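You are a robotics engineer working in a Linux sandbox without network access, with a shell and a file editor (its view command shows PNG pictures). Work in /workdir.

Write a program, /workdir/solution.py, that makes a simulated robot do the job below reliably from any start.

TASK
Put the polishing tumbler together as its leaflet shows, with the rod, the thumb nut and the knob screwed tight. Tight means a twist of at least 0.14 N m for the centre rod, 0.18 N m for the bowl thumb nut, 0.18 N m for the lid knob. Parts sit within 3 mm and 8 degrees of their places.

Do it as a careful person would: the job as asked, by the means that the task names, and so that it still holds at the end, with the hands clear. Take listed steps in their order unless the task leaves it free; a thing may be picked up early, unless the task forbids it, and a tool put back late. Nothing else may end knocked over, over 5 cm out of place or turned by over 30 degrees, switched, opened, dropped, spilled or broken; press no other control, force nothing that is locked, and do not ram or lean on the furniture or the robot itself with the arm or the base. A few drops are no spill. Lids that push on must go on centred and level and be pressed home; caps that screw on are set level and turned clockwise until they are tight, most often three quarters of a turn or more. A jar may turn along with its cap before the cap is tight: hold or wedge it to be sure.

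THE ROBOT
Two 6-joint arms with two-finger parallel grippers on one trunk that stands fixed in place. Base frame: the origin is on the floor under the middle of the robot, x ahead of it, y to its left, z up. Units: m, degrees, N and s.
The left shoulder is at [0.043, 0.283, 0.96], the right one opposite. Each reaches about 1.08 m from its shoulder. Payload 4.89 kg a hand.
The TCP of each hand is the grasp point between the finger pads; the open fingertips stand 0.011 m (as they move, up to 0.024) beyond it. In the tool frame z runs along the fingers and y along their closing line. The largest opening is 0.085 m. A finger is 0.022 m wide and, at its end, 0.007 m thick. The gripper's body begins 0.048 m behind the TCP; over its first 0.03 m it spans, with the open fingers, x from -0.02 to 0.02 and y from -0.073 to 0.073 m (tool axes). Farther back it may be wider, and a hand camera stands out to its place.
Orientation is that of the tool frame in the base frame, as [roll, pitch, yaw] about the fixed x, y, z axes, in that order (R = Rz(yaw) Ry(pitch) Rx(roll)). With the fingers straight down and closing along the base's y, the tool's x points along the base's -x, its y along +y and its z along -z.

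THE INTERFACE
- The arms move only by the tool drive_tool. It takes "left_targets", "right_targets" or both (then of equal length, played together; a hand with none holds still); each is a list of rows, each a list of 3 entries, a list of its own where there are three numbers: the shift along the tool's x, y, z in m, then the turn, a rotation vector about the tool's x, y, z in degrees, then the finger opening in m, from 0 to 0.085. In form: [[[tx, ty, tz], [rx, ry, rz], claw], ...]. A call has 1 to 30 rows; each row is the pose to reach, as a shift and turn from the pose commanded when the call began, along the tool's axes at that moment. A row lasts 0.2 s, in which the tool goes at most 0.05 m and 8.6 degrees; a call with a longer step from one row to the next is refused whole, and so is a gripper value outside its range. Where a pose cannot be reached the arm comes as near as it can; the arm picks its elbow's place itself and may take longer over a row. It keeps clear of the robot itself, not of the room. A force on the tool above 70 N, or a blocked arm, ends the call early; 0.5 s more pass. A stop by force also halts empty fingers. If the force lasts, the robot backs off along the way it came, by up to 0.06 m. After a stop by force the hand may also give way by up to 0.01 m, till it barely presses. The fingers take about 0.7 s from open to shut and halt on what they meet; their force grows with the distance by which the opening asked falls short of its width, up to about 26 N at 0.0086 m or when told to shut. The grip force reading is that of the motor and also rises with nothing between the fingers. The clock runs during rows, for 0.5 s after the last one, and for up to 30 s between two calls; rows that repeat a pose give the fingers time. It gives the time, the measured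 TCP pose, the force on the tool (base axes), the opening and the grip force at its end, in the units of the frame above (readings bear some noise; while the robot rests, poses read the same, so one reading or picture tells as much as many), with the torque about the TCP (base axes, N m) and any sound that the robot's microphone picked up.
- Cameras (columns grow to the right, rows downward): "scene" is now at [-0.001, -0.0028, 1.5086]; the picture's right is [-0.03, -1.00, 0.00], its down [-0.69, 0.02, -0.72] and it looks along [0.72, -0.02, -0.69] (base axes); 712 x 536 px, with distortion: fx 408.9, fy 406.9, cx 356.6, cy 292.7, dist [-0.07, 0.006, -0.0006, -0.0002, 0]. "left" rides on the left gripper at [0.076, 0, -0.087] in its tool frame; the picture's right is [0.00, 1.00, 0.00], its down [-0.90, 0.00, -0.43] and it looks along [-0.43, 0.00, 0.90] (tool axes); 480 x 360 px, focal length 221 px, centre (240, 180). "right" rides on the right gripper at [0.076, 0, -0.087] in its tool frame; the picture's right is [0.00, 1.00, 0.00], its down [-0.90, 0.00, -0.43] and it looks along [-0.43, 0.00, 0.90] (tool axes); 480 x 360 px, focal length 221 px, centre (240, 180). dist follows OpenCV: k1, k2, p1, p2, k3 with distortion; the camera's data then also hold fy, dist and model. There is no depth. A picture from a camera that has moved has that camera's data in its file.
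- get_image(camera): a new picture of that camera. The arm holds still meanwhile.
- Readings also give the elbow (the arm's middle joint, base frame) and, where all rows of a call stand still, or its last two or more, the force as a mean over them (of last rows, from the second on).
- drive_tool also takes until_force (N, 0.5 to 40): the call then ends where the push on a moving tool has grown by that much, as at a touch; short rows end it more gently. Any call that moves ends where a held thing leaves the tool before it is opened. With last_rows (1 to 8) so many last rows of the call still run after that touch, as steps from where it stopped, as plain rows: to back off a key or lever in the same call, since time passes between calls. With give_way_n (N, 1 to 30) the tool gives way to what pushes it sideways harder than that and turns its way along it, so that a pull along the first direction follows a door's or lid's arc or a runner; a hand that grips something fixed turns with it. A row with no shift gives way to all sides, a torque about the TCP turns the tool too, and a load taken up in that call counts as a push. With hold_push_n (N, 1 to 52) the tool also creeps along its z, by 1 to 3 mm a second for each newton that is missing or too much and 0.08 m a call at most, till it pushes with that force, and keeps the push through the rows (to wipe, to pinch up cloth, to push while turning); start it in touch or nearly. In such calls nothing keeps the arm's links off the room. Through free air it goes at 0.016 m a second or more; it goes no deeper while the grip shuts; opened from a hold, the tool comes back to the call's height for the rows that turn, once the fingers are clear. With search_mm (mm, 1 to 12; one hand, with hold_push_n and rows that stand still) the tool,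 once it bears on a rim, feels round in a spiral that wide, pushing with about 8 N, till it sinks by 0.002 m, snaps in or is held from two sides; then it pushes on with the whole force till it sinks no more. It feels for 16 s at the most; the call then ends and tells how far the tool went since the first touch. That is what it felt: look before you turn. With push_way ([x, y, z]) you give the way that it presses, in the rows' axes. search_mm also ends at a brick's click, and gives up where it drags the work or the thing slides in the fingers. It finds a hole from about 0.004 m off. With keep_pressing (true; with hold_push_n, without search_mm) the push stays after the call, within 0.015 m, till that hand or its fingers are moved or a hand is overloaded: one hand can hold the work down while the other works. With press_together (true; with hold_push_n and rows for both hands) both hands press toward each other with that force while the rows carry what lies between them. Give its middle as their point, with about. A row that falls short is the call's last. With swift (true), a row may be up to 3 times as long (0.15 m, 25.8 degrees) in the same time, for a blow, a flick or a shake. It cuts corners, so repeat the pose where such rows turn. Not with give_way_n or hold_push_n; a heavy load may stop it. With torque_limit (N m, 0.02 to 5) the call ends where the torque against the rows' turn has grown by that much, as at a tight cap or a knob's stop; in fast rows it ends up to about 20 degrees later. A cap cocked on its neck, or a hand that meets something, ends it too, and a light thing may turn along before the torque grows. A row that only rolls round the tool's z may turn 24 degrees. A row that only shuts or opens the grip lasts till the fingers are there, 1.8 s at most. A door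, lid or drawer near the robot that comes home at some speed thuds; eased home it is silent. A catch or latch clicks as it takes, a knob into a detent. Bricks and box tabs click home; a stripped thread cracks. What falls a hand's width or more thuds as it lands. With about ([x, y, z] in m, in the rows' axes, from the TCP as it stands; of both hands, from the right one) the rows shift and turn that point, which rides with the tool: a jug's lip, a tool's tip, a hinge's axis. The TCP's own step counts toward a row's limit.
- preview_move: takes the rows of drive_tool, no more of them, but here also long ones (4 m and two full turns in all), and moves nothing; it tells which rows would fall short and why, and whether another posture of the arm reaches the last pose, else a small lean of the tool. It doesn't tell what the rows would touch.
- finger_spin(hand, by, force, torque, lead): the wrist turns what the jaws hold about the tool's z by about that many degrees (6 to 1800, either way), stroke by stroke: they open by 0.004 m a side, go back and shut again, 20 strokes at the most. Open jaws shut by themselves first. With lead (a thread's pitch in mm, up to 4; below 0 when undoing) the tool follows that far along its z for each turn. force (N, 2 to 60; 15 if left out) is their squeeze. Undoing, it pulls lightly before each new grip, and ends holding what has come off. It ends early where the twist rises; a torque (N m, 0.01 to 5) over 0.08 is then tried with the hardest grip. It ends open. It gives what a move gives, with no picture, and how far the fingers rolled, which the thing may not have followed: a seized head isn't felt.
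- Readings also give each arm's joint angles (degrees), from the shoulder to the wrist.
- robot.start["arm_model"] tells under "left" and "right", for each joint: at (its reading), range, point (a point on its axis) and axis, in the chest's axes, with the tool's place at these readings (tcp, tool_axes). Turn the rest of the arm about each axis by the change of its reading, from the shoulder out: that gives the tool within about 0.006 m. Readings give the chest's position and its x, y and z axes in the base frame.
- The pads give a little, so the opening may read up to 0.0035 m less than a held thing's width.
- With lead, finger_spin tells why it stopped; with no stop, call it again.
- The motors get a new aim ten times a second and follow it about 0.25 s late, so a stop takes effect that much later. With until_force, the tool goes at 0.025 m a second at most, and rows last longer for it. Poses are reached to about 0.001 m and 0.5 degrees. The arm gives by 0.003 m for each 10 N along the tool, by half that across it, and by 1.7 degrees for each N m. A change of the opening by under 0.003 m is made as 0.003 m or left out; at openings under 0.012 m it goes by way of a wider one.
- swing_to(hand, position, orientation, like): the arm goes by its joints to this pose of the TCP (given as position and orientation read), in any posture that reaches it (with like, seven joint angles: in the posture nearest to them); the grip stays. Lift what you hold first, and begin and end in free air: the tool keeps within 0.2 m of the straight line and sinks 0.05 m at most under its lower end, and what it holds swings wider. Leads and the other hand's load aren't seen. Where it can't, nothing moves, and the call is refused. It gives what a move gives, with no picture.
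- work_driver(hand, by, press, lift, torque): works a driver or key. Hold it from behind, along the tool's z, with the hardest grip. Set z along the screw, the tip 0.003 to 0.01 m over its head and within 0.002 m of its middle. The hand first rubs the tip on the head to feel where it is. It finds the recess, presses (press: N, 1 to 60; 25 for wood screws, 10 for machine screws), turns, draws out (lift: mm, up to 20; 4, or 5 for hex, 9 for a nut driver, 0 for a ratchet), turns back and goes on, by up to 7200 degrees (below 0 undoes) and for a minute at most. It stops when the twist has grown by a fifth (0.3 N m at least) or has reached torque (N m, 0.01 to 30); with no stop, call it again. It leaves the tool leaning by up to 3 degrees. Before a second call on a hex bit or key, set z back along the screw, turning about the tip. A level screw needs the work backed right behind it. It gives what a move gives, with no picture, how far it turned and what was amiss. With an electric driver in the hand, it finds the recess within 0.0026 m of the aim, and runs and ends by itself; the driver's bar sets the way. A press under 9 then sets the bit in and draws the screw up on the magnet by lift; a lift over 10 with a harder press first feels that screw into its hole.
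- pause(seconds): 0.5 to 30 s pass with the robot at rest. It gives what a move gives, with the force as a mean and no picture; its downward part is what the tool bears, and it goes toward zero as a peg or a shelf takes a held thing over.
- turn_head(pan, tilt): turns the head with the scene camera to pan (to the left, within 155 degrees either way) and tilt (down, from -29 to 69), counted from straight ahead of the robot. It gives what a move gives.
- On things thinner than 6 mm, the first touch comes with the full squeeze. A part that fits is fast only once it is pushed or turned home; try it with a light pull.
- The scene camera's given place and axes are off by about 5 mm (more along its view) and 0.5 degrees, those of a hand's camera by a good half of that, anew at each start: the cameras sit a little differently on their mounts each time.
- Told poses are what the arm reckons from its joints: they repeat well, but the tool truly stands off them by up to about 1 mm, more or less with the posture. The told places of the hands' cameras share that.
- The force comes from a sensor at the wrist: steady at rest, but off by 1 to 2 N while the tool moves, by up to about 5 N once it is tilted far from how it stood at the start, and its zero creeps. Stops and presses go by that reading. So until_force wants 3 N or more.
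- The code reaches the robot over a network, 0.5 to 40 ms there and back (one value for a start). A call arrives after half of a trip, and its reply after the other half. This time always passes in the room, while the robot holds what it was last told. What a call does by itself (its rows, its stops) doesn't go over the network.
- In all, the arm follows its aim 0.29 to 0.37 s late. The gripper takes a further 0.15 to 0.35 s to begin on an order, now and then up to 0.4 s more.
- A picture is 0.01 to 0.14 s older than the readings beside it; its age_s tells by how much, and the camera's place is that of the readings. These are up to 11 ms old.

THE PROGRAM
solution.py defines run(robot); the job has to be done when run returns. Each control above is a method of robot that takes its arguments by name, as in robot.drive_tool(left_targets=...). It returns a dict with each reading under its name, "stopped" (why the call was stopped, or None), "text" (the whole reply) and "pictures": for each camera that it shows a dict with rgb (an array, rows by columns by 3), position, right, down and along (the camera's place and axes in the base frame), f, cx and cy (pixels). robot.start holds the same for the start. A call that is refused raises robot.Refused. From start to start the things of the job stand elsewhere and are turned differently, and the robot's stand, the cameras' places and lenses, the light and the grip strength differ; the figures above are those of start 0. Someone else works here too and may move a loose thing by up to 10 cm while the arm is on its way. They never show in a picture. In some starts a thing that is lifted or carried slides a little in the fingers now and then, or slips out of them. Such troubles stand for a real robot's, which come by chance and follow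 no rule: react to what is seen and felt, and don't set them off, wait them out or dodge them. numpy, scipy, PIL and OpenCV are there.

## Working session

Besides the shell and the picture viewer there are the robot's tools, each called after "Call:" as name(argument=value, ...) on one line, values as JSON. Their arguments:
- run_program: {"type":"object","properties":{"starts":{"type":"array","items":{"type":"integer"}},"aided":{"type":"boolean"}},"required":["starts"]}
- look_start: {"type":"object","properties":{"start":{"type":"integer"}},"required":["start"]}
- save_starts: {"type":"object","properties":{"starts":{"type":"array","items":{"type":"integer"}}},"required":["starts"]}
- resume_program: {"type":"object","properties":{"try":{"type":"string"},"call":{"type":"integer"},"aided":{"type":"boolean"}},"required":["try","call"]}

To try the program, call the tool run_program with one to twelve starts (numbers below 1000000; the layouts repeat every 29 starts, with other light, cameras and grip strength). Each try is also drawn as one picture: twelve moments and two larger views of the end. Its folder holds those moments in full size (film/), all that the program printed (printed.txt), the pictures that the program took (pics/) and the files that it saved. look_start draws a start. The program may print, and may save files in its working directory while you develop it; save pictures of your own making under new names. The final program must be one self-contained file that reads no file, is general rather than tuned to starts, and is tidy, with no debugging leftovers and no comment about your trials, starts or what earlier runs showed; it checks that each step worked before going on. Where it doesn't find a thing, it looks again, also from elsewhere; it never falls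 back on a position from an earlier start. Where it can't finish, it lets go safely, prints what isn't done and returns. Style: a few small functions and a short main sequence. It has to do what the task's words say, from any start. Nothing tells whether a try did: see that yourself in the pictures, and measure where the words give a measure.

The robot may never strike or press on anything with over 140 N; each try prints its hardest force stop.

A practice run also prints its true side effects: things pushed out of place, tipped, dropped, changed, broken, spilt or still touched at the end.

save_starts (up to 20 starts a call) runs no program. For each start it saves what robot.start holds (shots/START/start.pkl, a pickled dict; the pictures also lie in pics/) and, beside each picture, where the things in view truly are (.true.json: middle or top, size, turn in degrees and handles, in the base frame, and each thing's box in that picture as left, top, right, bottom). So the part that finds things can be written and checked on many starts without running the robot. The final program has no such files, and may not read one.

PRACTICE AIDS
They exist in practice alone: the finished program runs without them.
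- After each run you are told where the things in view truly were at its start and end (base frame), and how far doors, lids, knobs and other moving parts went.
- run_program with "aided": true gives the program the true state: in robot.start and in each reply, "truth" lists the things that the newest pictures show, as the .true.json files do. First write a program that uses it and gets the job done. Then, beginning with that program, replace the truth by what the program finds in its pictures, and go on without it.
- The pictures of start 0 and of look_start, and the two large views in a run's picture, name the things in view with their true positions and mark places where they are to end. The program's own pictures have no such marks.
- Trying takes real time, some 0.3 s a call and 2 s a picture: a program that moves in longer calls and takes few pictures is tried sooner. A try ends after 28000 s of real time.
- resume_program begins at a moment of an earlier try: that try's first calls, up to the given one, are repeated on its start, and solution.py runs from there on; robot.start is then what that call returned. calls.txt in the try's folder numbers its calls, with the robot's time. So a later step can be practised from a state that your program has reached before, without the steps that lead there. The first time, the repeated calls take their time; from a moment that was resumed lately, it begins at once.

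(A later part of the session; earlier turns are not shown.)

View /workdir/pics/m.png

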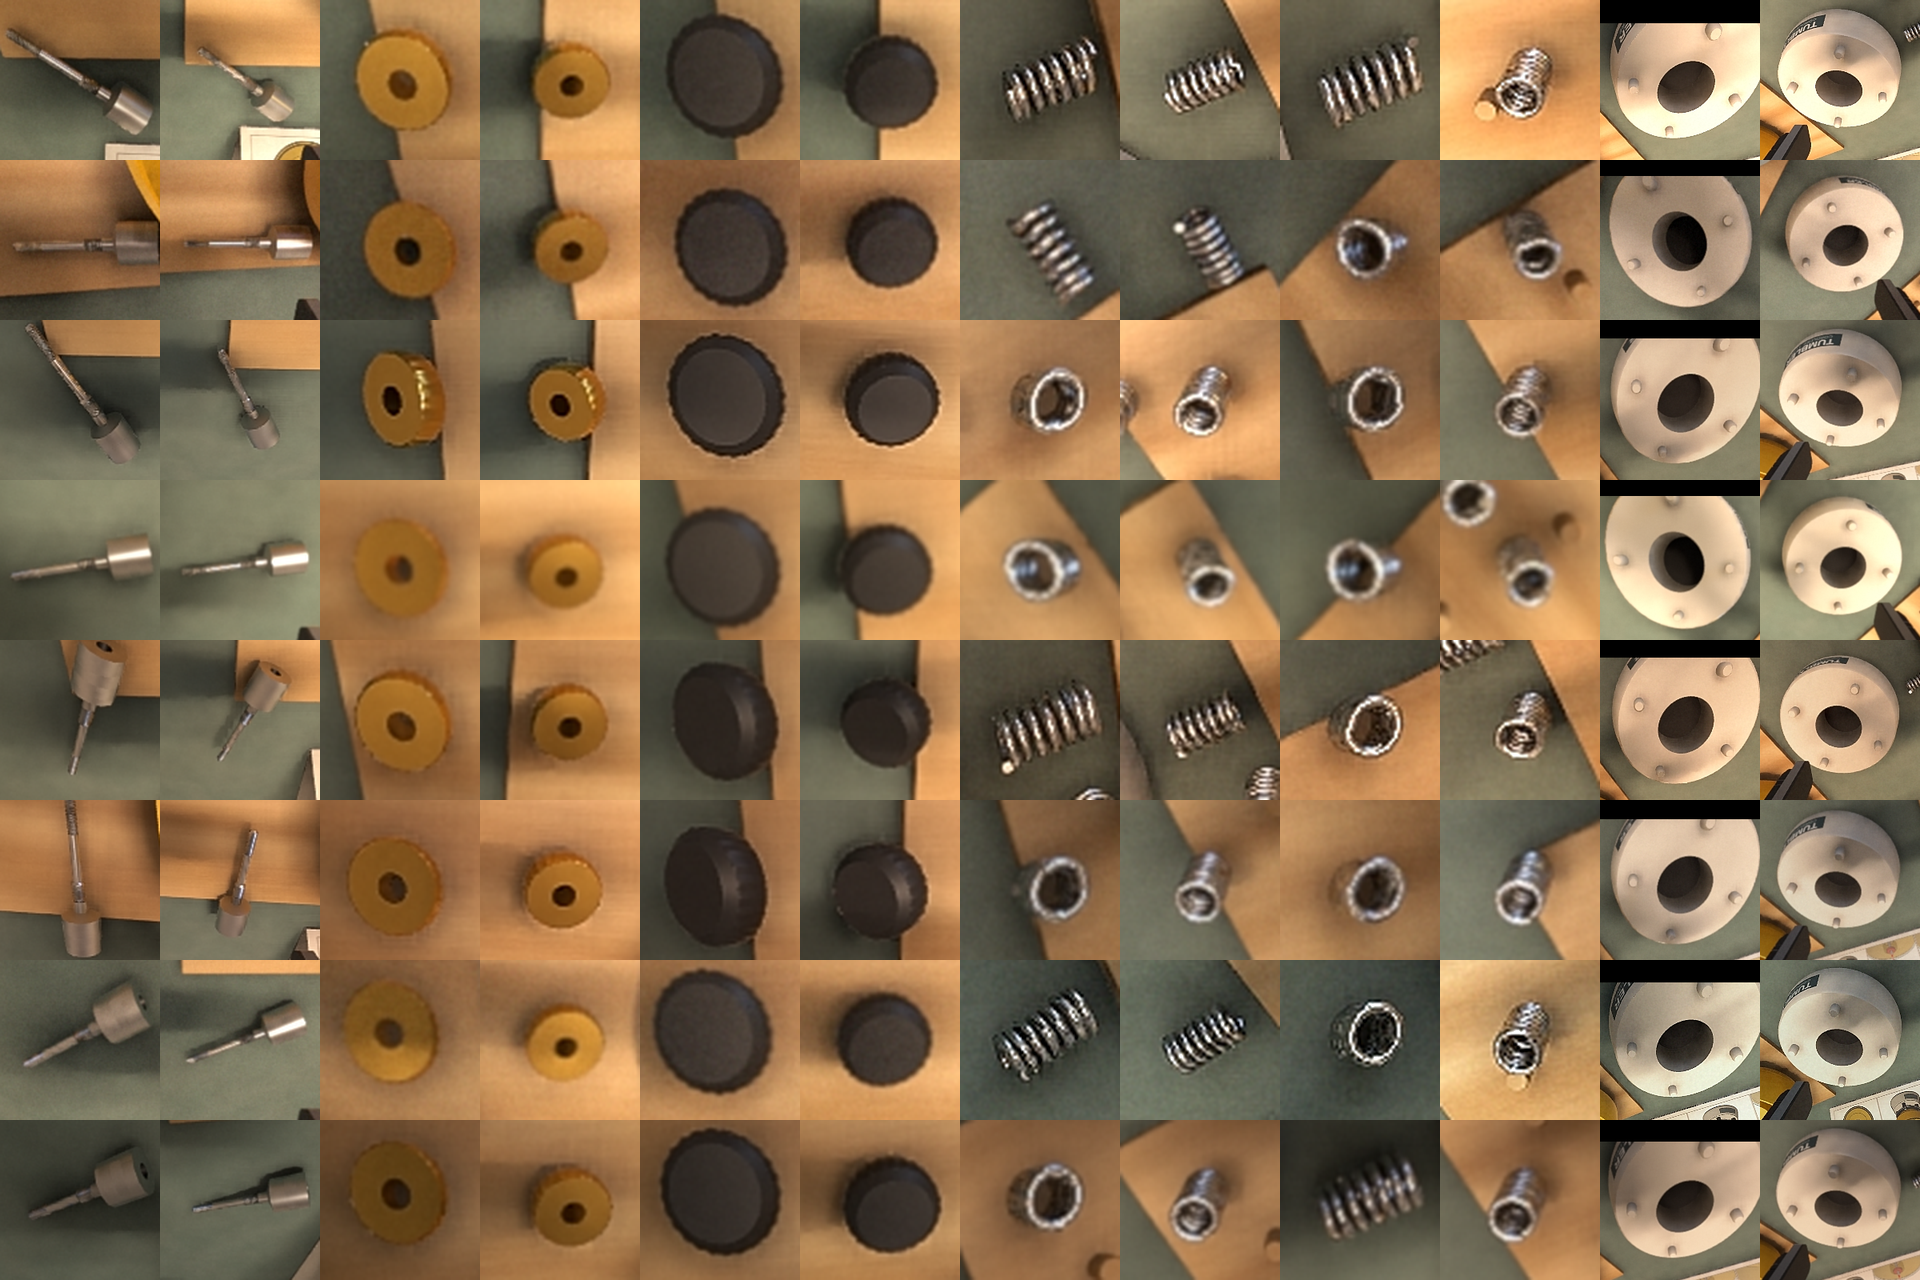

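```bash
cd /workdir && ls -la . dev runs shots | head -100 && cat dev/collect.py
```

```text
.:
total 36
drwxr-xr-x  7 agent agent 4096 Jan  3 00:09 .
drwxr-xr-x 22 root  root  4096 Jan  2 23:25 ..
drwxr-xr-x  2 agent agent 4096 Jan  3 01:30 dev
drwxr-xr-x  2 agent agent 4096 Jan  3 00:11 pics
drwxr-xr-x 18 agent agent 4096 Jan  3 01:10 runs
drwxr-xr-x 18 agent agent 4096 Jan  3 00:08 shots
-rw-r--r--  1 agent agent 5958 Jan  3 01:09 solution.py
drwxr-xr-x  3 agent agent 4096 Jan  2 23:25 start0

dev:
total 48
drwxr-xr-x 2 agent agent 4096 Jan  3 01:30 .
drwxr-xr-x 7 agent agent 4096 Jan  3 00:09 ..
-rw-r--r-- 1 agent agent  276 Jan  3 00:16 cal.pkl
-rw-r--r-- 1 agent agent 5958 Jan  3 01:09 collect.py
-rw-r--r-- 1 agent agent 4388 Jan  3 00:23 lib0.py
-rw-r--r-- 1 agent agent 3601 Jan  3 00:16 meas.py
-rw-r--r-- 1 agent agent  793 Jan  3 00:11 mont.py
-rw-r--r-- 1 agent agent 1494 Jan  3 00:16 rect.py
-rw-r--r-- 1 agent agent 1738 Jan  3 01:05 t1.py
-rw-r--r-- 1 agent agent  674 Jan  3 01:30 t2.py

runs:
total 72
drwxr-xr-x 18 agent agent 4096 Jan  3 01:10 .
drwxr-xr-x  7 agent agent 4096 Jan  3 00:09 ..
drwxr-xr-x  3 agent agent 4096 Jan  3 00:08 002_start1
drwxr-xr-x  4 agent agent 4096 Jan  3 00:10 003_start0
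drwxr-xr-x  4 agent agent 4096 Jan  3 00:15 004_start12
drwxr-xr-x  4 agent agent 4096 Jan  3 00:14 004_start8
drwxr-xr-x  4 agent agent 4096 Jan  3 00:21 005_start10
drwxr-xr-x  4 agent agent 4096 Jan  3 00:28 006_start10
drwxr-xr-x  4 agent agent 4096 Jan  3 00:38 007_start10
drwxr-xr-x  4 agent agent 4096 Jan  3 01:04 008_start10
drwxr-xr-x  4 agent agent 4096 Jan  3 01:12 009_start29
drwxr-xr-x  4 agent agent 4096 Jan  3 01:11 009_start31
drwxr-xr-x  4 agent agent 4096 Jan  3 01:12 009_start32
drwxr-xr-x  4 agent agent 4096 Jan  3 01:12 009_start34
drwxr-xr-x  4 agent agent 4096 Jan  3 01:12 009_start36
drwxr-xr-x  4 agent agent 4096 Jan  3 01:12 009_start37
drwxr-xr-x  4 agent agent 4096 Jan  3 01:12 009_start4
drwxr-xr-x  4 agent agent 4096 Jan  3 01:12 009_start42

shots:
total 72
drwxr-xr-x 18 agent agent 4096 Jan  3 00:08 .
drwxr-xr-x  7 agent agent 4096 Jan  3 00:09 ..
drwxr-xr-x  3 agent agent 4096 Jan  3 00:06 0
drwxr-xr-x  3 agent agent 4096 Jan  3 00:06 1
drwxr-xr-x  3 agent agent 4096 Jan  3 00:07 10
drwxr-xr-x  3 agent agent 4096 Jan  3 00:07 11
drwxr-xr-x  3 agent agent 4096 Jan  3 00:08 12
drwxr-xr-x  3 agent agent 4096 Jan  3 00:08 13
drwxr-xr-x  3 agent agent 4096 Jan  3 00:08 14
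drwxr-xr-x  3 agent agent 4096 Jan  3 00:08 15
drwxr-xr-x  3 agent agent 4096 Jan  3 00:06 2
drwxr-xr-x  3 agent agent 4096 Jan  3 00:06 3
drwxr-xr-x  3 agent agent 4096 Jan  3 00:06 4
drwxr-xr-x  3 agent agent 4096 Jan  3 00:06 5
drwxr-xr-x  3 agent agent 4096 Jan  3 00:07 6
drwxr-xr-x  3 agent agent 4096 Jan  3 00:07 7
drwxr-xr-x  3 agent agent 4096 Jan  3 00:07 8
drwxr-xr-x  3 agent agent 4096 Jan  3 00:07 9
import cv2, pickle
import numpy as np
from scipy.spatial.transform import Rotation
TABLE = 0.74
UP = np.array([0.0, 0.0, 1.0])
DOWN = np.diag([-1.0, 1.0, -1.0])
norm = np.linalg.norm
def unit(v): return v / max(norm(v), 1e-9)
def rot(vector): return Rotation.from_rotvec(vector, degrees=True).as_matrix()
def rotvec(R): return Rotation.from_matrix(R).as_rotvec(degrees=True)
def rz(angle): return rot([0, 0, angle])
def heading(v): return np.degrees(np.arctan2(v[1], v[0]))
def wrap(angle, period=360): return (angle + period / 2) % period - period / 2
def lean(axis): return unit(np.cross(UP, axis)) * np.degrees(np.arccos(np.clip(axis[2], -1, 1)))
def down(yaw, pitch=0): return rz(yaw) @ rot([0, -pitch, 0]) @ DOWN
def proj(p,P):
    q=(P-p['position'])@np.array([p['right'],p['down'],p['along']]).T
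    xy=q[...,:2]/np.maximum(q[...,2:],1e-3); r2=np.minimum((xy**2).sum(-1,keepdims=True),3); k=p.get('dist',[0,0])
    return xy*(1+k[0]*r2+k[1]*r2**2)*[p['f'],p.get('fy',p['f'])]+[p['cx']-.5,p['cy']-.5]
def find_table(p):
    L = np.log(cv2.blur(p['rgb'].astype(np.float32), (5, 5)) + 4); C = L[..., ::2] - L[..., 1:2]
    ref = np.array([-0.02, -0.19])
    for tol in (0.09, 0.06, 0.04):
        m = norm(C - ref, axis=2) < tol; ref = np.median(C[m], 0)
    m = (norm(C - ref, axis=2) < 0.08) & (abs(L[..., 1] - np.median(L[m][:, 1])) < 0.55)
    X,Y=np.mgrid[0.2:1.8:.01,-1.0:1.0:.01]; G=np.dstack([X,Y,0*X+.74]); best=[]
    for yaw in range(-90,91):
        H=G@rz(yaw).T; c=cv2.blur(cv2.remap(m.astype(np.float32),proj(p,H).astype(np.float32),None,cv2.INTER_LINEAR),(107,77),borderType=cv2.BORDER_CONSTANT)
        best.append((c.max(),yaw,H.reshape(-1,3)[c.argmax()]))
    _,yaw,c=max(best,key=lambda b:b[0])
    return c-rz(yaw)[:,0]*0.385,yaw,0.535
class Arm:
    def __init__(s, robot, side, table):
        s.robot, s.side, s.table = robot, side, table; s.sign = 1 if side == 'right' else -1
        s.shoulder = np.add(robot.start['chest position'], robot.start['arm_model'][side]['point'][0]); s.read(robot.start); s.claw = 0.085
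    def read(s, r):
        s.p = np.array(r[s.side + '_position']); s.R = Rotation.from_euler('xyz', r[s.side + '_orientation'], degrees=True).as_matrix()
        if 'reach' in r['text'] or 'leant' in r['text']: print(r['text'].split('\n')[-1])
    def joints(s, p, R):
        w = p - 0.242 * R[:, 2] - s.shoulder
        az = heading(w) - s.sign * np.degrees(np.arcsin(0.134 / max(norm(w[:2]), 0.134)))
        n = rz(az)[:, 1]; a = unit(np.cross(R[:, 2], n))
        return w - 0.1 * a - s.sign * 0.134 * n, az, heading([-R[:, 0] @ a, R[:, 1] @ a])
    def wall(s, p, R): return -(s.joints(p, R)[0] + s.shoulder - s.table[0]) @ rz(s.table[1])[:, 1] - s.table[2] + 0.025
    def within(s, p, R):
        for _ in range(8):
            v = s.joints(p, R)[0]
            p = p - unit(v * [1, 1, 0]) * (norm(v) - np.clip(norm(v), 0.22, 0.805)) + max(s.wall(p, R), 0) * rz(s.table[1])[:, 1]
        return p
    def coords(s, p, R):
        t = lean(-R[:, 2]); _, az, roll = s.joints(p, R)
        return np.r_[p, t[:2], az - roll + wrap(heading(-rot(-t) @ R[:, 0]) - az + roll)]
    def move(s, *poses):
        rows = []; a = s.coords(s.p, s.R)
        for p, R in poses:
            b = s.coords(p, R); n = int(max(norm(b[:3] - a[:3]) / 0.04, (norm(b[3:5] - a[3:5]) + abs(b[5] - a[5])) / 8)) + 1
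            for c in np.linspace(a, b, n + 1)[1:]:
                R = rot([*c[3:5], 0]) @ down(c[5])
                rows.append([(s.R.T @ (s.within(c[:3], R) - s.p)).tolist(), rotvec(s.R.T @ R).tolist(), s.claw])
            a = b
        s.read(s.robot.drive_tool(**{s.side + '_targets': (rows + rows[-1:])[:30]}))
        if len(rows) > 29: s.move(poses[-1])
    def pic(s):
        r = s.robot.get_image(camera=s.side); p = r['pictures'][s.side]; p['truth'] = r['truth']; p['side'] = s.side; p['tp'] = s.p; p['tR'] = s.R
        return p
    def look(s, P, off, turn=0, pitches=(0, 15, 30, 45)):
        for pitch in pitches:
            R = down(heading(P - s.shoulder), pitch) @ rz(turn); p = P - R @ off
            if norm(s.joints(p, R)[0]) < 0.815: break
        p[2] = max(p[2], TABLE + 0.13)
        s.move((s.within(p, R), R)); return s.pic()
    def park(s):
        yaw = -s.sign * max(0, -s.sign * s.table[1]); s.move((s.shoulder + rz(yaw) @ [0.38, 0.1 * s.sign, 0.14], down(yaw)))
def run(robot):
    table = find_table(robot.start['pictures']['scene']); print(table)
    arms = [Arm(robot, s, table) for s in ('left', 'right')]
    for a in arms: a.park()
    out = {'table': table, 'survey': [], 'cal': {}, 'close': [], 'scene': robot.get_image(camera='scene')}
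    T = out['scene']['truth']
    for a, ys, names in ((arms[0], (0.3, 0.1), ('cushion', 'motor', 'coil', 'base')), (arms[1], (-0.36, -0.18), ('tumbler lid', 'washer', 'knob', 'nut', 'rod', 'tumbler bowl', 'base'))):
        if table[1] < -20: a = arms[1]
        for x, y, pitch in ((0.13, ys[0], 0), (0.3, ys[0], 15), (0.3, ys[1], 15), (0.13, ys[1], 0)):
            R = down(table[1], pitch); a.move((a.within(table[0] + rz(table[1]) @ [x, y, 0.25], R), R)); out['survey'].append(a.pic())
            T = T + [t for t in out['survey'][-1]['truth'] if not any(t['name'] == u['name'] and norm(np.subtract(t['centre'], u['centre'])) < 0.005 for u in T)]
        for name in names:
            for t in [t for t in T if name in t['name']]:
                P = np.array(t['centre']); P[2] = max(P[2], t['foot_top_z'][1] - 0.015)
                if a.side not in out['cal']:
                    out['cal'][a.side] = (t, [a.look(P + 0.01 * UP, off, turn, (pitch, 15, 30)) for off, turn, pitch in (([0.02, 0.02, 0.11], 100, 0), ([0.06, 0, 0.17], 0, 0), ([0.03, 0, 0.11], 0, 25), ([0.02, 0.02, 0.11], -100, 0))])
                out['close'].append((t, [a.look(P, off) for off in ([0.07, -0.05 * a.sign, 0.11], [-0.01, 0.04 * a.sign, 0.11])]))
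        a.move((a.p + 0.1 * UP, a.R)); a.park()
    pickle.dump(out, open('views.pkl', 'wb'))
```

```bash
cd /workdir && cat dev/meas.py dev/mont.py && cat dev/lib0.py
```

```text
import sys; sys.path.insert(0,'/workdir/dev')
from lib0 import *
from scipy.ndimage import map_coordinates
from scipy.optimize import least_squares
from PIL import Image
def cam(v,c):
    A=np.array([v['right'],v['down'],v['along']]).T
    return v['position']+A@c[:3]*1e-3, A@rv(c[3:])
def proj(v,c,P):
    o,A=cam(v,c); q=(P-o)@A
    return q[...,:2]/q[...,2:]*v['f']+[v['cx']-.5,v['cy']-.5]
def ring(x,y,z,r,a): return np.c_[x+r*np.cos(a),y+r*np.sin(a),z+0*a]*1e-3
def solve(V,parts):
    # parts: name -> (xy, [(r,z,mode,dx,dy)])
    x0=[0]*6; idx={}
    for n,(xy,rs) in parts.items():
        idx[n]=len(x0); x0+=list(xy)
        for r in rs: x0+=[r[0],r[1]]+list(r[3:])
    x=np.array(x0,float)
    def rings(x,n):
        k=idx[n]+2
        for r in parts[n][1]:
            d=x[k+2:k+4] if len(r)>3 else np.zeros(2)
            yield x[idx[n]]+d[0],x[idx[n]+1]+d[1],x[k+1],x[k],r[2]; k+=len(r)-1
    for it,w in enumerate((12,9,6,5,4,3,2.5,2,2,2)):
        M=[]
        for n in parts:
            for v in V[n][:4]:
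                im=cv2.GaussianBlur(v['rgb'].astype(np.float32),(0,0),0.7)
                for j,(X,Y,Z,r,mode) in enumerate(rings(x,n)):
                    if r<8 and w>4: continue
                    a=np.linspace(0,2*np.pi,60 if r>8 else 20,endpoint=False); P=ring(X,Y,Z,r,a)
                    face=((v['position']-P)[:,:2]*np.c_[np.cos(a),np.sin(a)]).sum(1)
                    u=proj(v,x[:6],P); t=proj(v,x[:6],ring(X,Y,Z,r,a+.01))-u; nn=t[:,::-1]*[1,-1]; nn/=np.linalg.norm(nn,axis=1)[:,None]
                    s=np.arange(-w-.5,w+.51,.25); S=u[:,None]+s[None,:,None]*nn[:,None]
                    pr=np.stack([map_coordinates(im[...,c],[S[...,1],S[...,0]],order=3,mode='nearest') for c in range(3)],-1)
                    g=np.linalg.norm(pr[:,4:]-pr[:,:-4],axis=2); k=g.argmax(1)
                    ok=(k>0)&(k<g.shape[1]-1)&(g.max(1)>4)&((u[:,1]<208)|(abs(u[:,0]-240)<68))&(u[:,1]<320)&(u[:,1]>3)
                    if mode=='far': ok&=face<0
                    if mode=='near': ok&=face>0
                    M.append((n,v,j,a[ok],(u+s[2:-2][k][:,None]*nn)[ok],nn[ok]))
        def res(y):
            RR={n:list(rings(y,n)) for n in parts}
            return np.concatenate([((proj(v,y[:6],ring(*RR[n][j][:4],a))-e)*nn).sum(1) for n,v,j,a,e,nn in M]+[(y-x0)*(0.5 if it<3 else 0.02)])
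        x=least_squares(res,x,loss='cauchy',f_scale=max(.4,w/6),max_nfev=6).x
    print('cal',x[:6].round(2),'med res',np.median(abs(res(x))).round(2))
    for n in parts:
        print(n,x[idx[n]:idx[n]+2].round(1))
        for X,Y,Z,r,m in rings(x,n):
            d=np.array([X,Y])-x[idx[n]:idx[n]+2]
            print('    r %.2f z %.2f'%(r,Z),m,*(['at %.2f  %.1f deg'%(np.hypot(*d),np.degrees(np.arctan2(d[1],d[0])))] if d.any() else []))
    return x[:6]
def four(r,z,R,yaw): return [(r,z,'all',R*np.cos(a),R*np.sin(a)) for a in np.radians(yaw+45+90*np.arange(4))]
if __name__=='__main__':
    A=pickle.load(open('runs/004_start8/views.pkl','rb')); B=pickle.load(open('runs/004_start12/views.pkl','rb'))
    ca=solve(A,{'base':((852,-88),[(26,790,'all')]),'motor':((871,255),[(66,799,'far')]+four(5,799,52,-84)),'cushion':((702,238),[(46,764,'far'),(17,764,'near')])})
    cb=solve(B,{'base':((802,-85),[(26,790,'all')]),'tumbler bowl':((875,-280),[(75,818,'far'),(72,818,'all'),(19,800,'all'),(4.5,800,'all')]),'tumbler lid':((653,-313),[(77,757,'far'),(19,773,'far'),(3.5,773,'all')]),'washer':((655,-425),[(13,761,'far')]),'knob':((740,-460),[(17,763,'far')]),'nut':((841,-459),[(14,762,'far'),(4,762,'all')])})
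    pickle.dump((ca,cb),open('dev/cal.pkl','wb'))
import sys
from PIL import Image, ImageDraw
def mont(files, cols, scale, out, crop=None):
    ims=[Image.open(f).convert('RGB') for f in files]
    if crop: ims=[i.crop(crop) for i in ims]
    w=int(max(i.width for i in ims)*scale); h=int(max(i.height for i in ims)*scale)
    W=Image.new('RGB',(cols*w,-(-len(ims)//cols)*h))
    for k,(i,f) in enumerate(zip(ims,files)):
        i=i.resize((int(i.width*scale),int(i.height*scale)),Image.LANCZOS)
        ImageDraw.Draw(i).text((3,3),'/'.join(f.split('/')[-3:]),fill=(0,255,255))
        W.paste(i,((k%cols)*w,(k//cols)*h))
    W.save(out)
if __name__=='__main__':
    a=sys.argv[1:]; crop=None
    if a[0].startswith('crop='): crop=tuple(map(int,a[0][5:].split(','))); a=a[1:]
    mont(a[2:],int(a[0]),float(a[1]),'/workdir/pics/m.png',crop)
import numpy as np, cv2, pickle
from scipy.spatial.transform import Rotation as Rot
np.set_printoptions(suppress=True, linewidth=200)
def unit(v):
    v = np.asarray(v, float); return v / np.linalg.norm(v)
def rv(v): return Rot.from_rotvec(v, degrees=True).as_matrix()
def rz(d): return rv([0, 0, d])
def rotvec(R): return Rot.from_matrix(R).as_rotvec(degrees=True)
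DOWN = np.diag([-1., 1., -1.])
UP = np.array([0, 0, 1.])
CAMP = np.array([0.076, 0, -0.087])
CAMA = unit([-0.43, 0, 0.903])
def down(yaw=0, pitch=0): return rz(yaw) @ rv([0, -pitch, 0]) @ DOWN

def ik(side, p, R):
    s = 1 if side == 'right' else -1
    w = np.asarray(p) - 0.242 * R[:, 2] - [0.06, -0.42 * s, 0.96]
    q1 = np.arctan2(w[1], w[0]) - s * np.arcsin(0.134 / np.hypot(w[0], w[1]))
    f = np.array([np.cos(q1), np.sin(q1), 0]); n = np.cross(UP, f)
    a = unit(np.cross(R[:, 2], n))
    v = w - 0.1 * a - s * 0.134 * n
    q6 = np.degrees(np.arccos(s * n @ R[:, 2]))
    q7 = np.degrees(np.arctan2(R[:, 1] @ a, -R[:, 0] @ a)) * s
    return np.linalg.norm(v), s * np.degrees(q1), np.degrees(np.arctan2(a[2], a @ f)), q6, q7

class Arm:
    def __init__(s, robot, side):
        s.robot, s.side = robot, side
        r = robot.start
        if side + '_position' not in r: r = robot.pause(seconds=0.5)
        s.take(r); s.claw = min(0.085, s.width); s.cp, s.cR = s.p, s.R; s.quiet = False
    def take(s, r):
        s.r = r
        s.p = np.array(r[s.side + '_position'])
        s.R = Rot.from_euler('xyz', r[s.side + '_orientation'], degrees=True).as_matrix()
        s.F = np.array(r[s.side + '_contact_force']); s.T = np.array(r[s.side + '_ft_torque'])
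        s.width = r[s.side + '_width']
        return r
    def sync(s): s.cp, s.cR = s.p, s.R
    def log(s, tag=''):
        r = s.r
        std = ('clock', 'left_', 'right_', 'chest', 'head', 'left joints', 'right joints', 'stops so far')
        extra = ' | '.join(l.split('; the commanded')[0] for l in r['text'].split('\n') if not l.startswith(std)).replace('the force on the tool changed by as much as was asked', 'touch')
        print(s.side[0], tag, 't=%.0f' % r['clock'], np.round(s.p * 1000, 1), 'F', s.F, 'T', s.T, 'w %.1f' % (s.width * 1000), r[s.side + '_grasp_force'], extra)
    def drive(s, rows, **kw):
        r = s.take(s.robot.drive_tool(**{s.side + '_targets': rows}, **kw))
        s.cp, s.cR = s.cp + s.cR @ rows[-1][0], s.cR @ rv(rows[-1][1])
        if not s.quiet or r['stopped'] or 'reach' in r['text'] or 'sound' in r['text'] or 'heard' in r['text']: s.log(','.join(kw))
        if r['stopped'] or 'hold_push_n' in kw or np.linalg.norm(s.p - s.cp) > 0.01: s.sync()
        return r
    def move(s, p=None, R=None, claw=None, step=0.045, turn=8.0, **kw):
        p = s.cp if p is None else np.asarray(p, float); R = s.cR if R is None else R
        if claw is not None: s.claw = claw
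        while True:
            d = s.cR.T @ (p - s.cp); w = rotvec(s.cR.T @ R)
            n = int(max(1, np.ceil(np.linalg.norm(d) / step), np.ceil(np.linalg.norm(w) / turn)))
            rows = [[(d * k / n).tolist(), (w * k / n).tolist(), s.claw] for k in range(1, n + 1)]
            r = s.drive(rows[:30], **kw)
            if len(rows) <= 30 or r['stopped']: return r
    def still(s, n=1, claw=None, **kw):
        if claw is not None: s.claw = claw
        return s.drive([[[0, 0, 0], [0, 0, 0], s.claw]] * n, **kw)
    def fine(s, p, R=None, n=2):
        R = s.cR if R is None else R
        s.move(p, R)
        for _ in range(n): s.move(s.cp + (p - s.p), R @ s.R.T @ s.cR)
    def ok(s, p, R):
        d, q1, a, q6, q7 = ik(s.side, p, R)
        return d < 0.812 and abs(q7) < 170 and 20 < q6 < 160
    def view(s, target, dist, yaw=0, pitch=0):
        R = down(yaw, pitch)
        c = np.asarray(target) - dist * (R @ CAMA)
        return c - R @ CAMP, R
    def pic(s):
        r = s.robot.get_image(camera=s.side)
        p = r['pictures'][s.side]; p['truth'] = r.get('truth'); p['tp'], p['tR'], p['side'] = s.p, s.R, s.side
        return p
def truth(robot, names=None, cam='scene'):
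    T = robot.get_image(camera=cam)['truth']
    for t in T:
        if names and any(n in t['name'] for n in names): print('   TRUE', t['name'], t['centre'], t['yaw'], t['tilt'], t['foot_top_z'])
    return T
def get(T, name): return [t for t in T if name in t['name']]
def tip(w): return 0.0242 - 0.0133 * ((w - 0.012) / 0.073) ** 2
```

```bash
cd /workdir && cat dev/t2.py; python3 -c "
import pickle,numpy as np
from PIL import Image
d=pickle.load(open('runs/009_start32/views.pkl','rb'))
print(d['table'])
for t in d['scene']['truth']: print(t)
ims=[p['rgb'] for p in d['survey']]
Image.fromarray(np.vstack([np.hstack(ims[:4]),np.hstack(ims[4:])])).save('pics/m.png')
Image.fromarray(d['scene']['pictures']['scene']['rgb']).resize((1424,1072),Image.LANCZOS).save('pics/s.png')
"
```

```text
import sys; sys.path.insert(0,'dev')
from collect import *
from PIL import Image
S=(29,31,32,4,34,36,37,42)
W=Image.new('RGB',(1920,8*160))
for i,s in enumerate(S):
    D=pickle.load(open(f'runs/009_start{s}/views.pkl','rb')); k=0
    for name,half,which in (('rod',60,(0,1)),('nut',30,(0,1)),('knob',30,(0,1)),('coil',30,(0,1,2,5)),('base',100,(0,1))):
        L=[(t,v) for t,V in D['close'] if name in t['name'] for v in V]
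        for j in which:
            t,v=L[j]; u,w=proj(v,np.array(t['centre'])).astype(int)
            W.paste(Image.fromarray(v['rgb']).crop((u-half,w-half,u+half,w+half)).resize((160,160),Image.LANCZOS),(k*160,i*160)); k+=1
W.save('pics/m.png')
(array([ 0.61595348, -0.04925763,  0.74      ]), 1, 0.535)
{'name': 'tumbler base', 'centre': [0.87, -0.015, 0.771], 'size': [0.156, 0.156, 0.062], 'yaw': -94.0, 'tilt': 0, 'foot_top_z': [0.74, 0.802]}
{'name': 'coil spring', 'centre': [0.742, 0.143, 0.763], 'size': [0.018, 0.018, 0.03], 'yaw': -84.0, 'tilt': 0, 'foot_top_z': [0.748, 0.778]}
{'name': 'coil spring', 'centre': [0.734, 0.107, 0.763], 'size': [0.018, 0.018, 0.03], 'yaw': 57.0, 'tilt': 0, 'foot_top_z': [0.748, 0.778]}
{'name': 'coil spring', 'centre': [0.91, 0.13, 0.763], 'size': [0.018, 0.018, 0.03], 'yaw': 146.0, 'tilt': 0, 'foot_top_z': [0.748, 0.778]}
{'name': 'coil spring', 'centre': [0.788, 0.124, 0.763], 'size': [0.018, 0.018, 0.03], 'yaw': -173.0, 'tilt': 0, 'foot_top_z': [0.748, 0.778]}
{'name': 'motor plate', 'centre': [0.913, 0.286, 0.792], 'size': [0.132, 0.132, 0.089], 'yaw': -84.0, 'tilt': 0, 'foot_top_z': [0.748, 0.837]}
{'name': 'rubber cushion', 'centre': [0.744, 0.269, 0.762], 'size': [0.092, 0.092, 0.004], 'yaw': -84.0, 'tilt': 0, 'foot_top_z': [0.76, 0.764]}
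{'name': 'tumbler bowl', 'centre': [0.925, -0.23, 0.783], 'size': [0.15, 0.15, 0.07], 'yaw': -90.0, 'tilt': 0, 'foot_top_z': [0.748, 0.818]}
{'name': 'tumbler lid', 'centre': [0.745, -0.23, 0.76], 'size': [0.154, 0.154, 0.025], 'yaw': -90.0, 'tilt': 0, 'foot_top_z': [0.748, 0.773]}
{'name': 'lid washer', 'centre': [0.705, -0.375, 0.758], 'size': [0.026, 0.026, 0.005], 'yaw': -90.0, 'tilt': 0, 'foot_top_z': [0.756, 0.761]}
{'name': 'centre rod', 'centre': [1.033, -0.4, 0.752], 'size': [0.025, 0.025, 0.089], 'yaw': -72.0, 'tilt': 90, 'foot_top_z': [0.739, 0.766]}
{'name': 'bowl thumb nut', 'centre': [0.801, -0.423, 0.751], 'size': [0.028, 0.028, 0.014], 'yaw': 36.0, 'tilt': 34, 'foot_top_z': [0.734, 0.768]}
{'name': 'lid knob', 'centre': [0.764, -0.359, 0.757], 'size': [0.034, 0.034, 0.019], 'yaw': -137.0, 'tilt': 0, 'foot_top_z': [0.748, 0.767]}
```

View /workdir/pics/m.png

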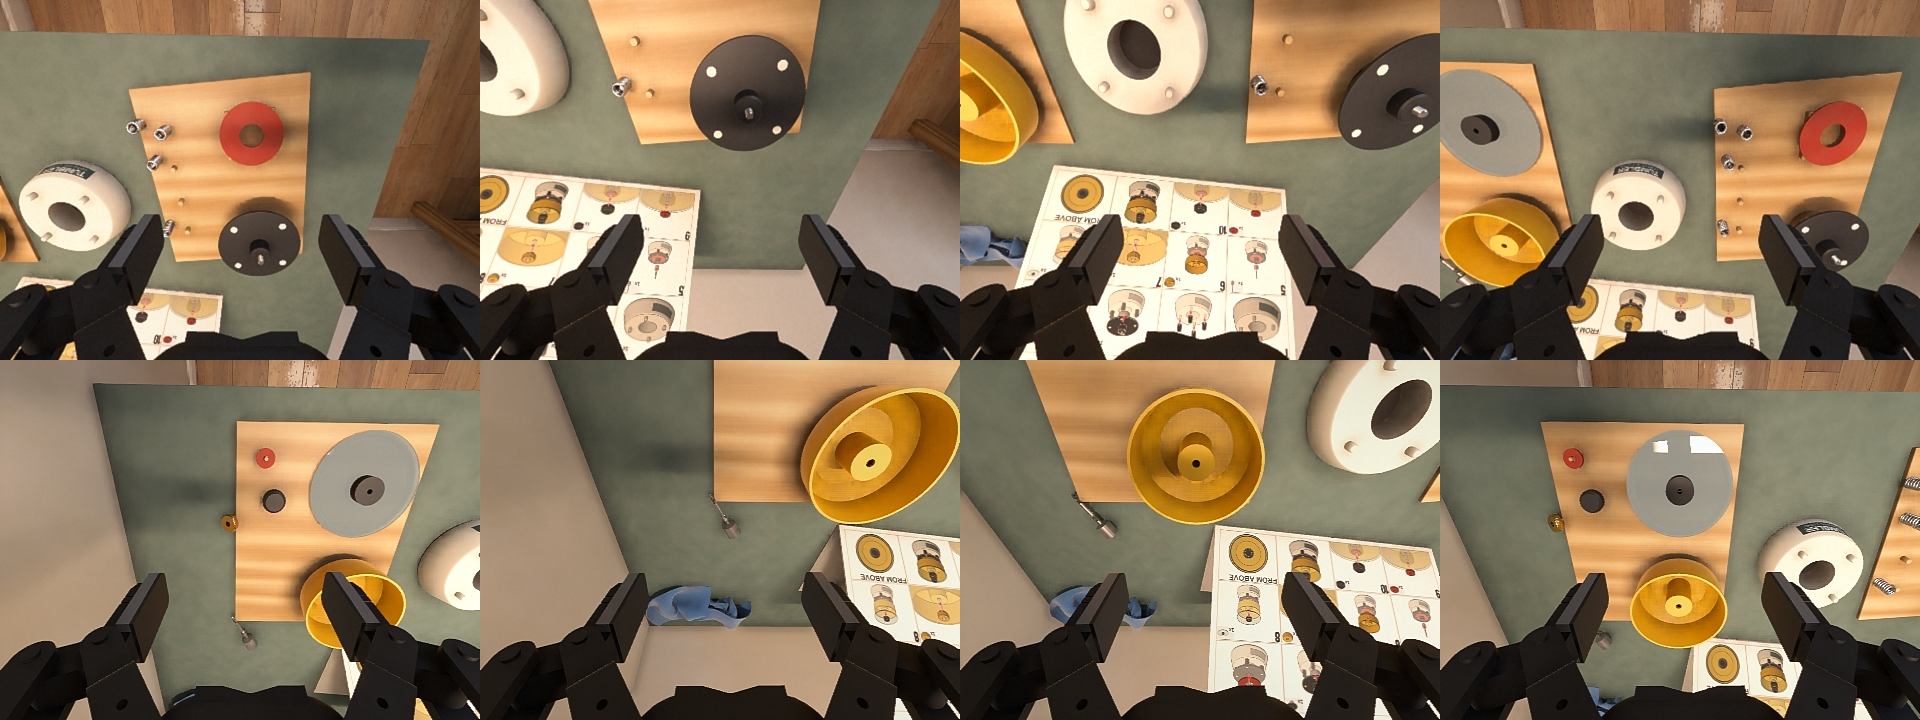

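View /workdir/pics/s.png

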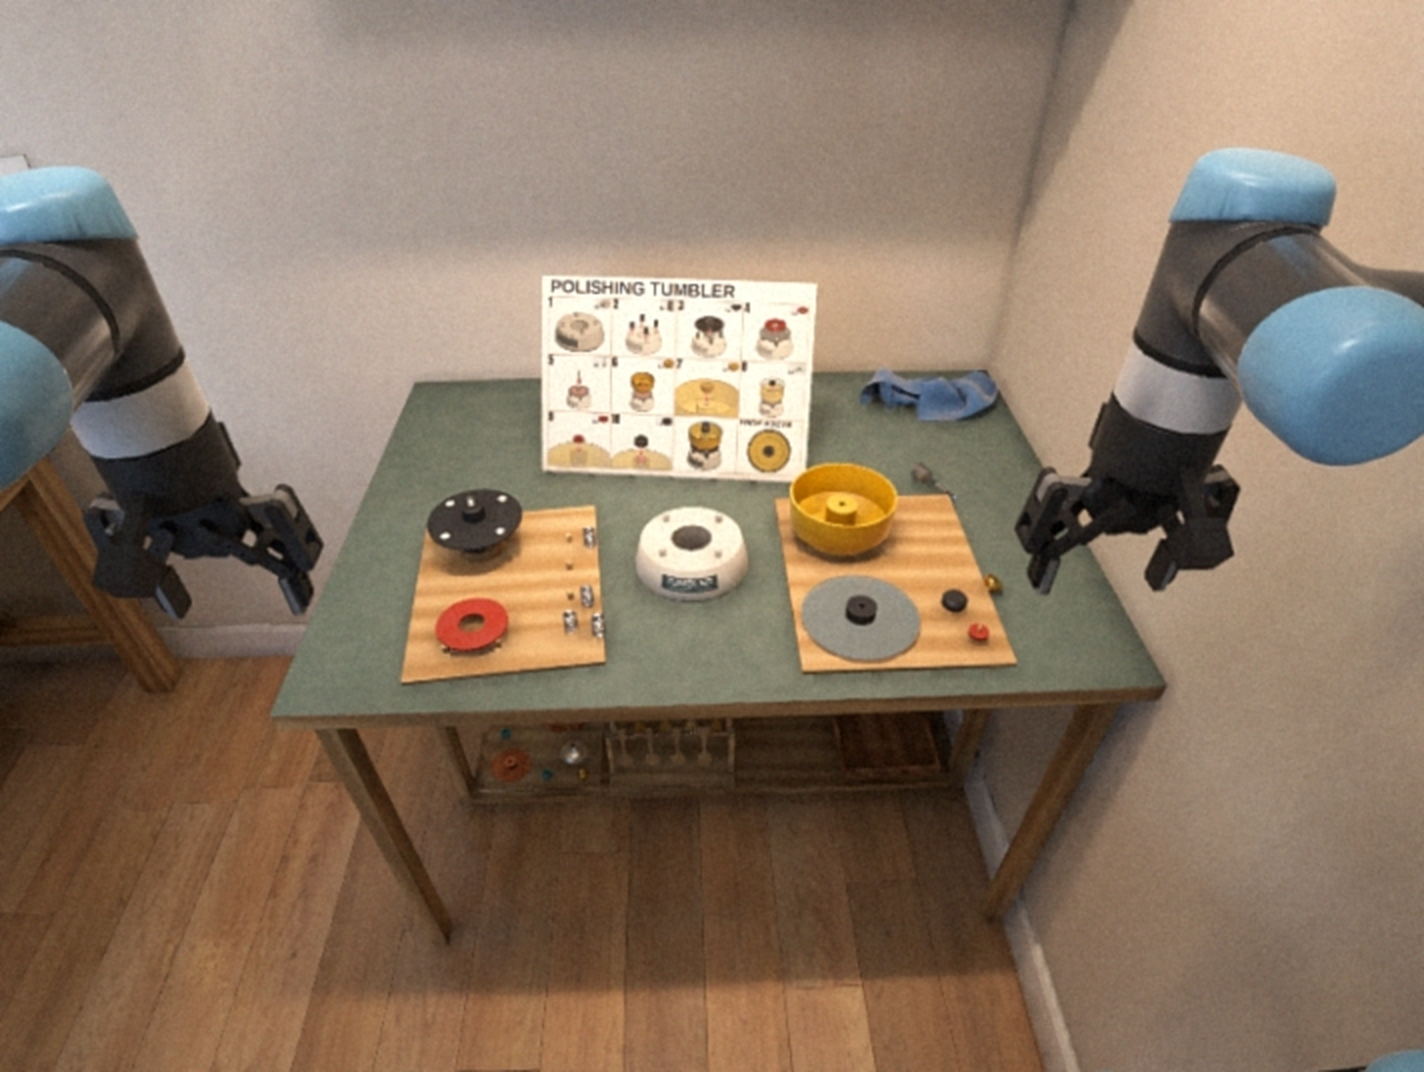

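```bash
cd /workdir && python3 -c "import matplotlib; print(matplotlib.__version__)"; python3 -c "import cv2,scipy,numpy,sys; print(cv2.__version__,scipy.__version__,numpy.__version__,sys.version)"; python3 dev/t2.py
```

```text
4.12.0 1.16.1 2.3.5 3.13.15 (main, Aug  5 2026, 12:25:43) [GCC 15.3.0]Traceback (most recent call last):
  File "<string>", line 1, in <module>
    import matplotlib; print(matplotlib.__version__)
    ^^^^^^^^^^^^^^^^^
ModuleNotFoundError: No module named 'matplotlib'
```

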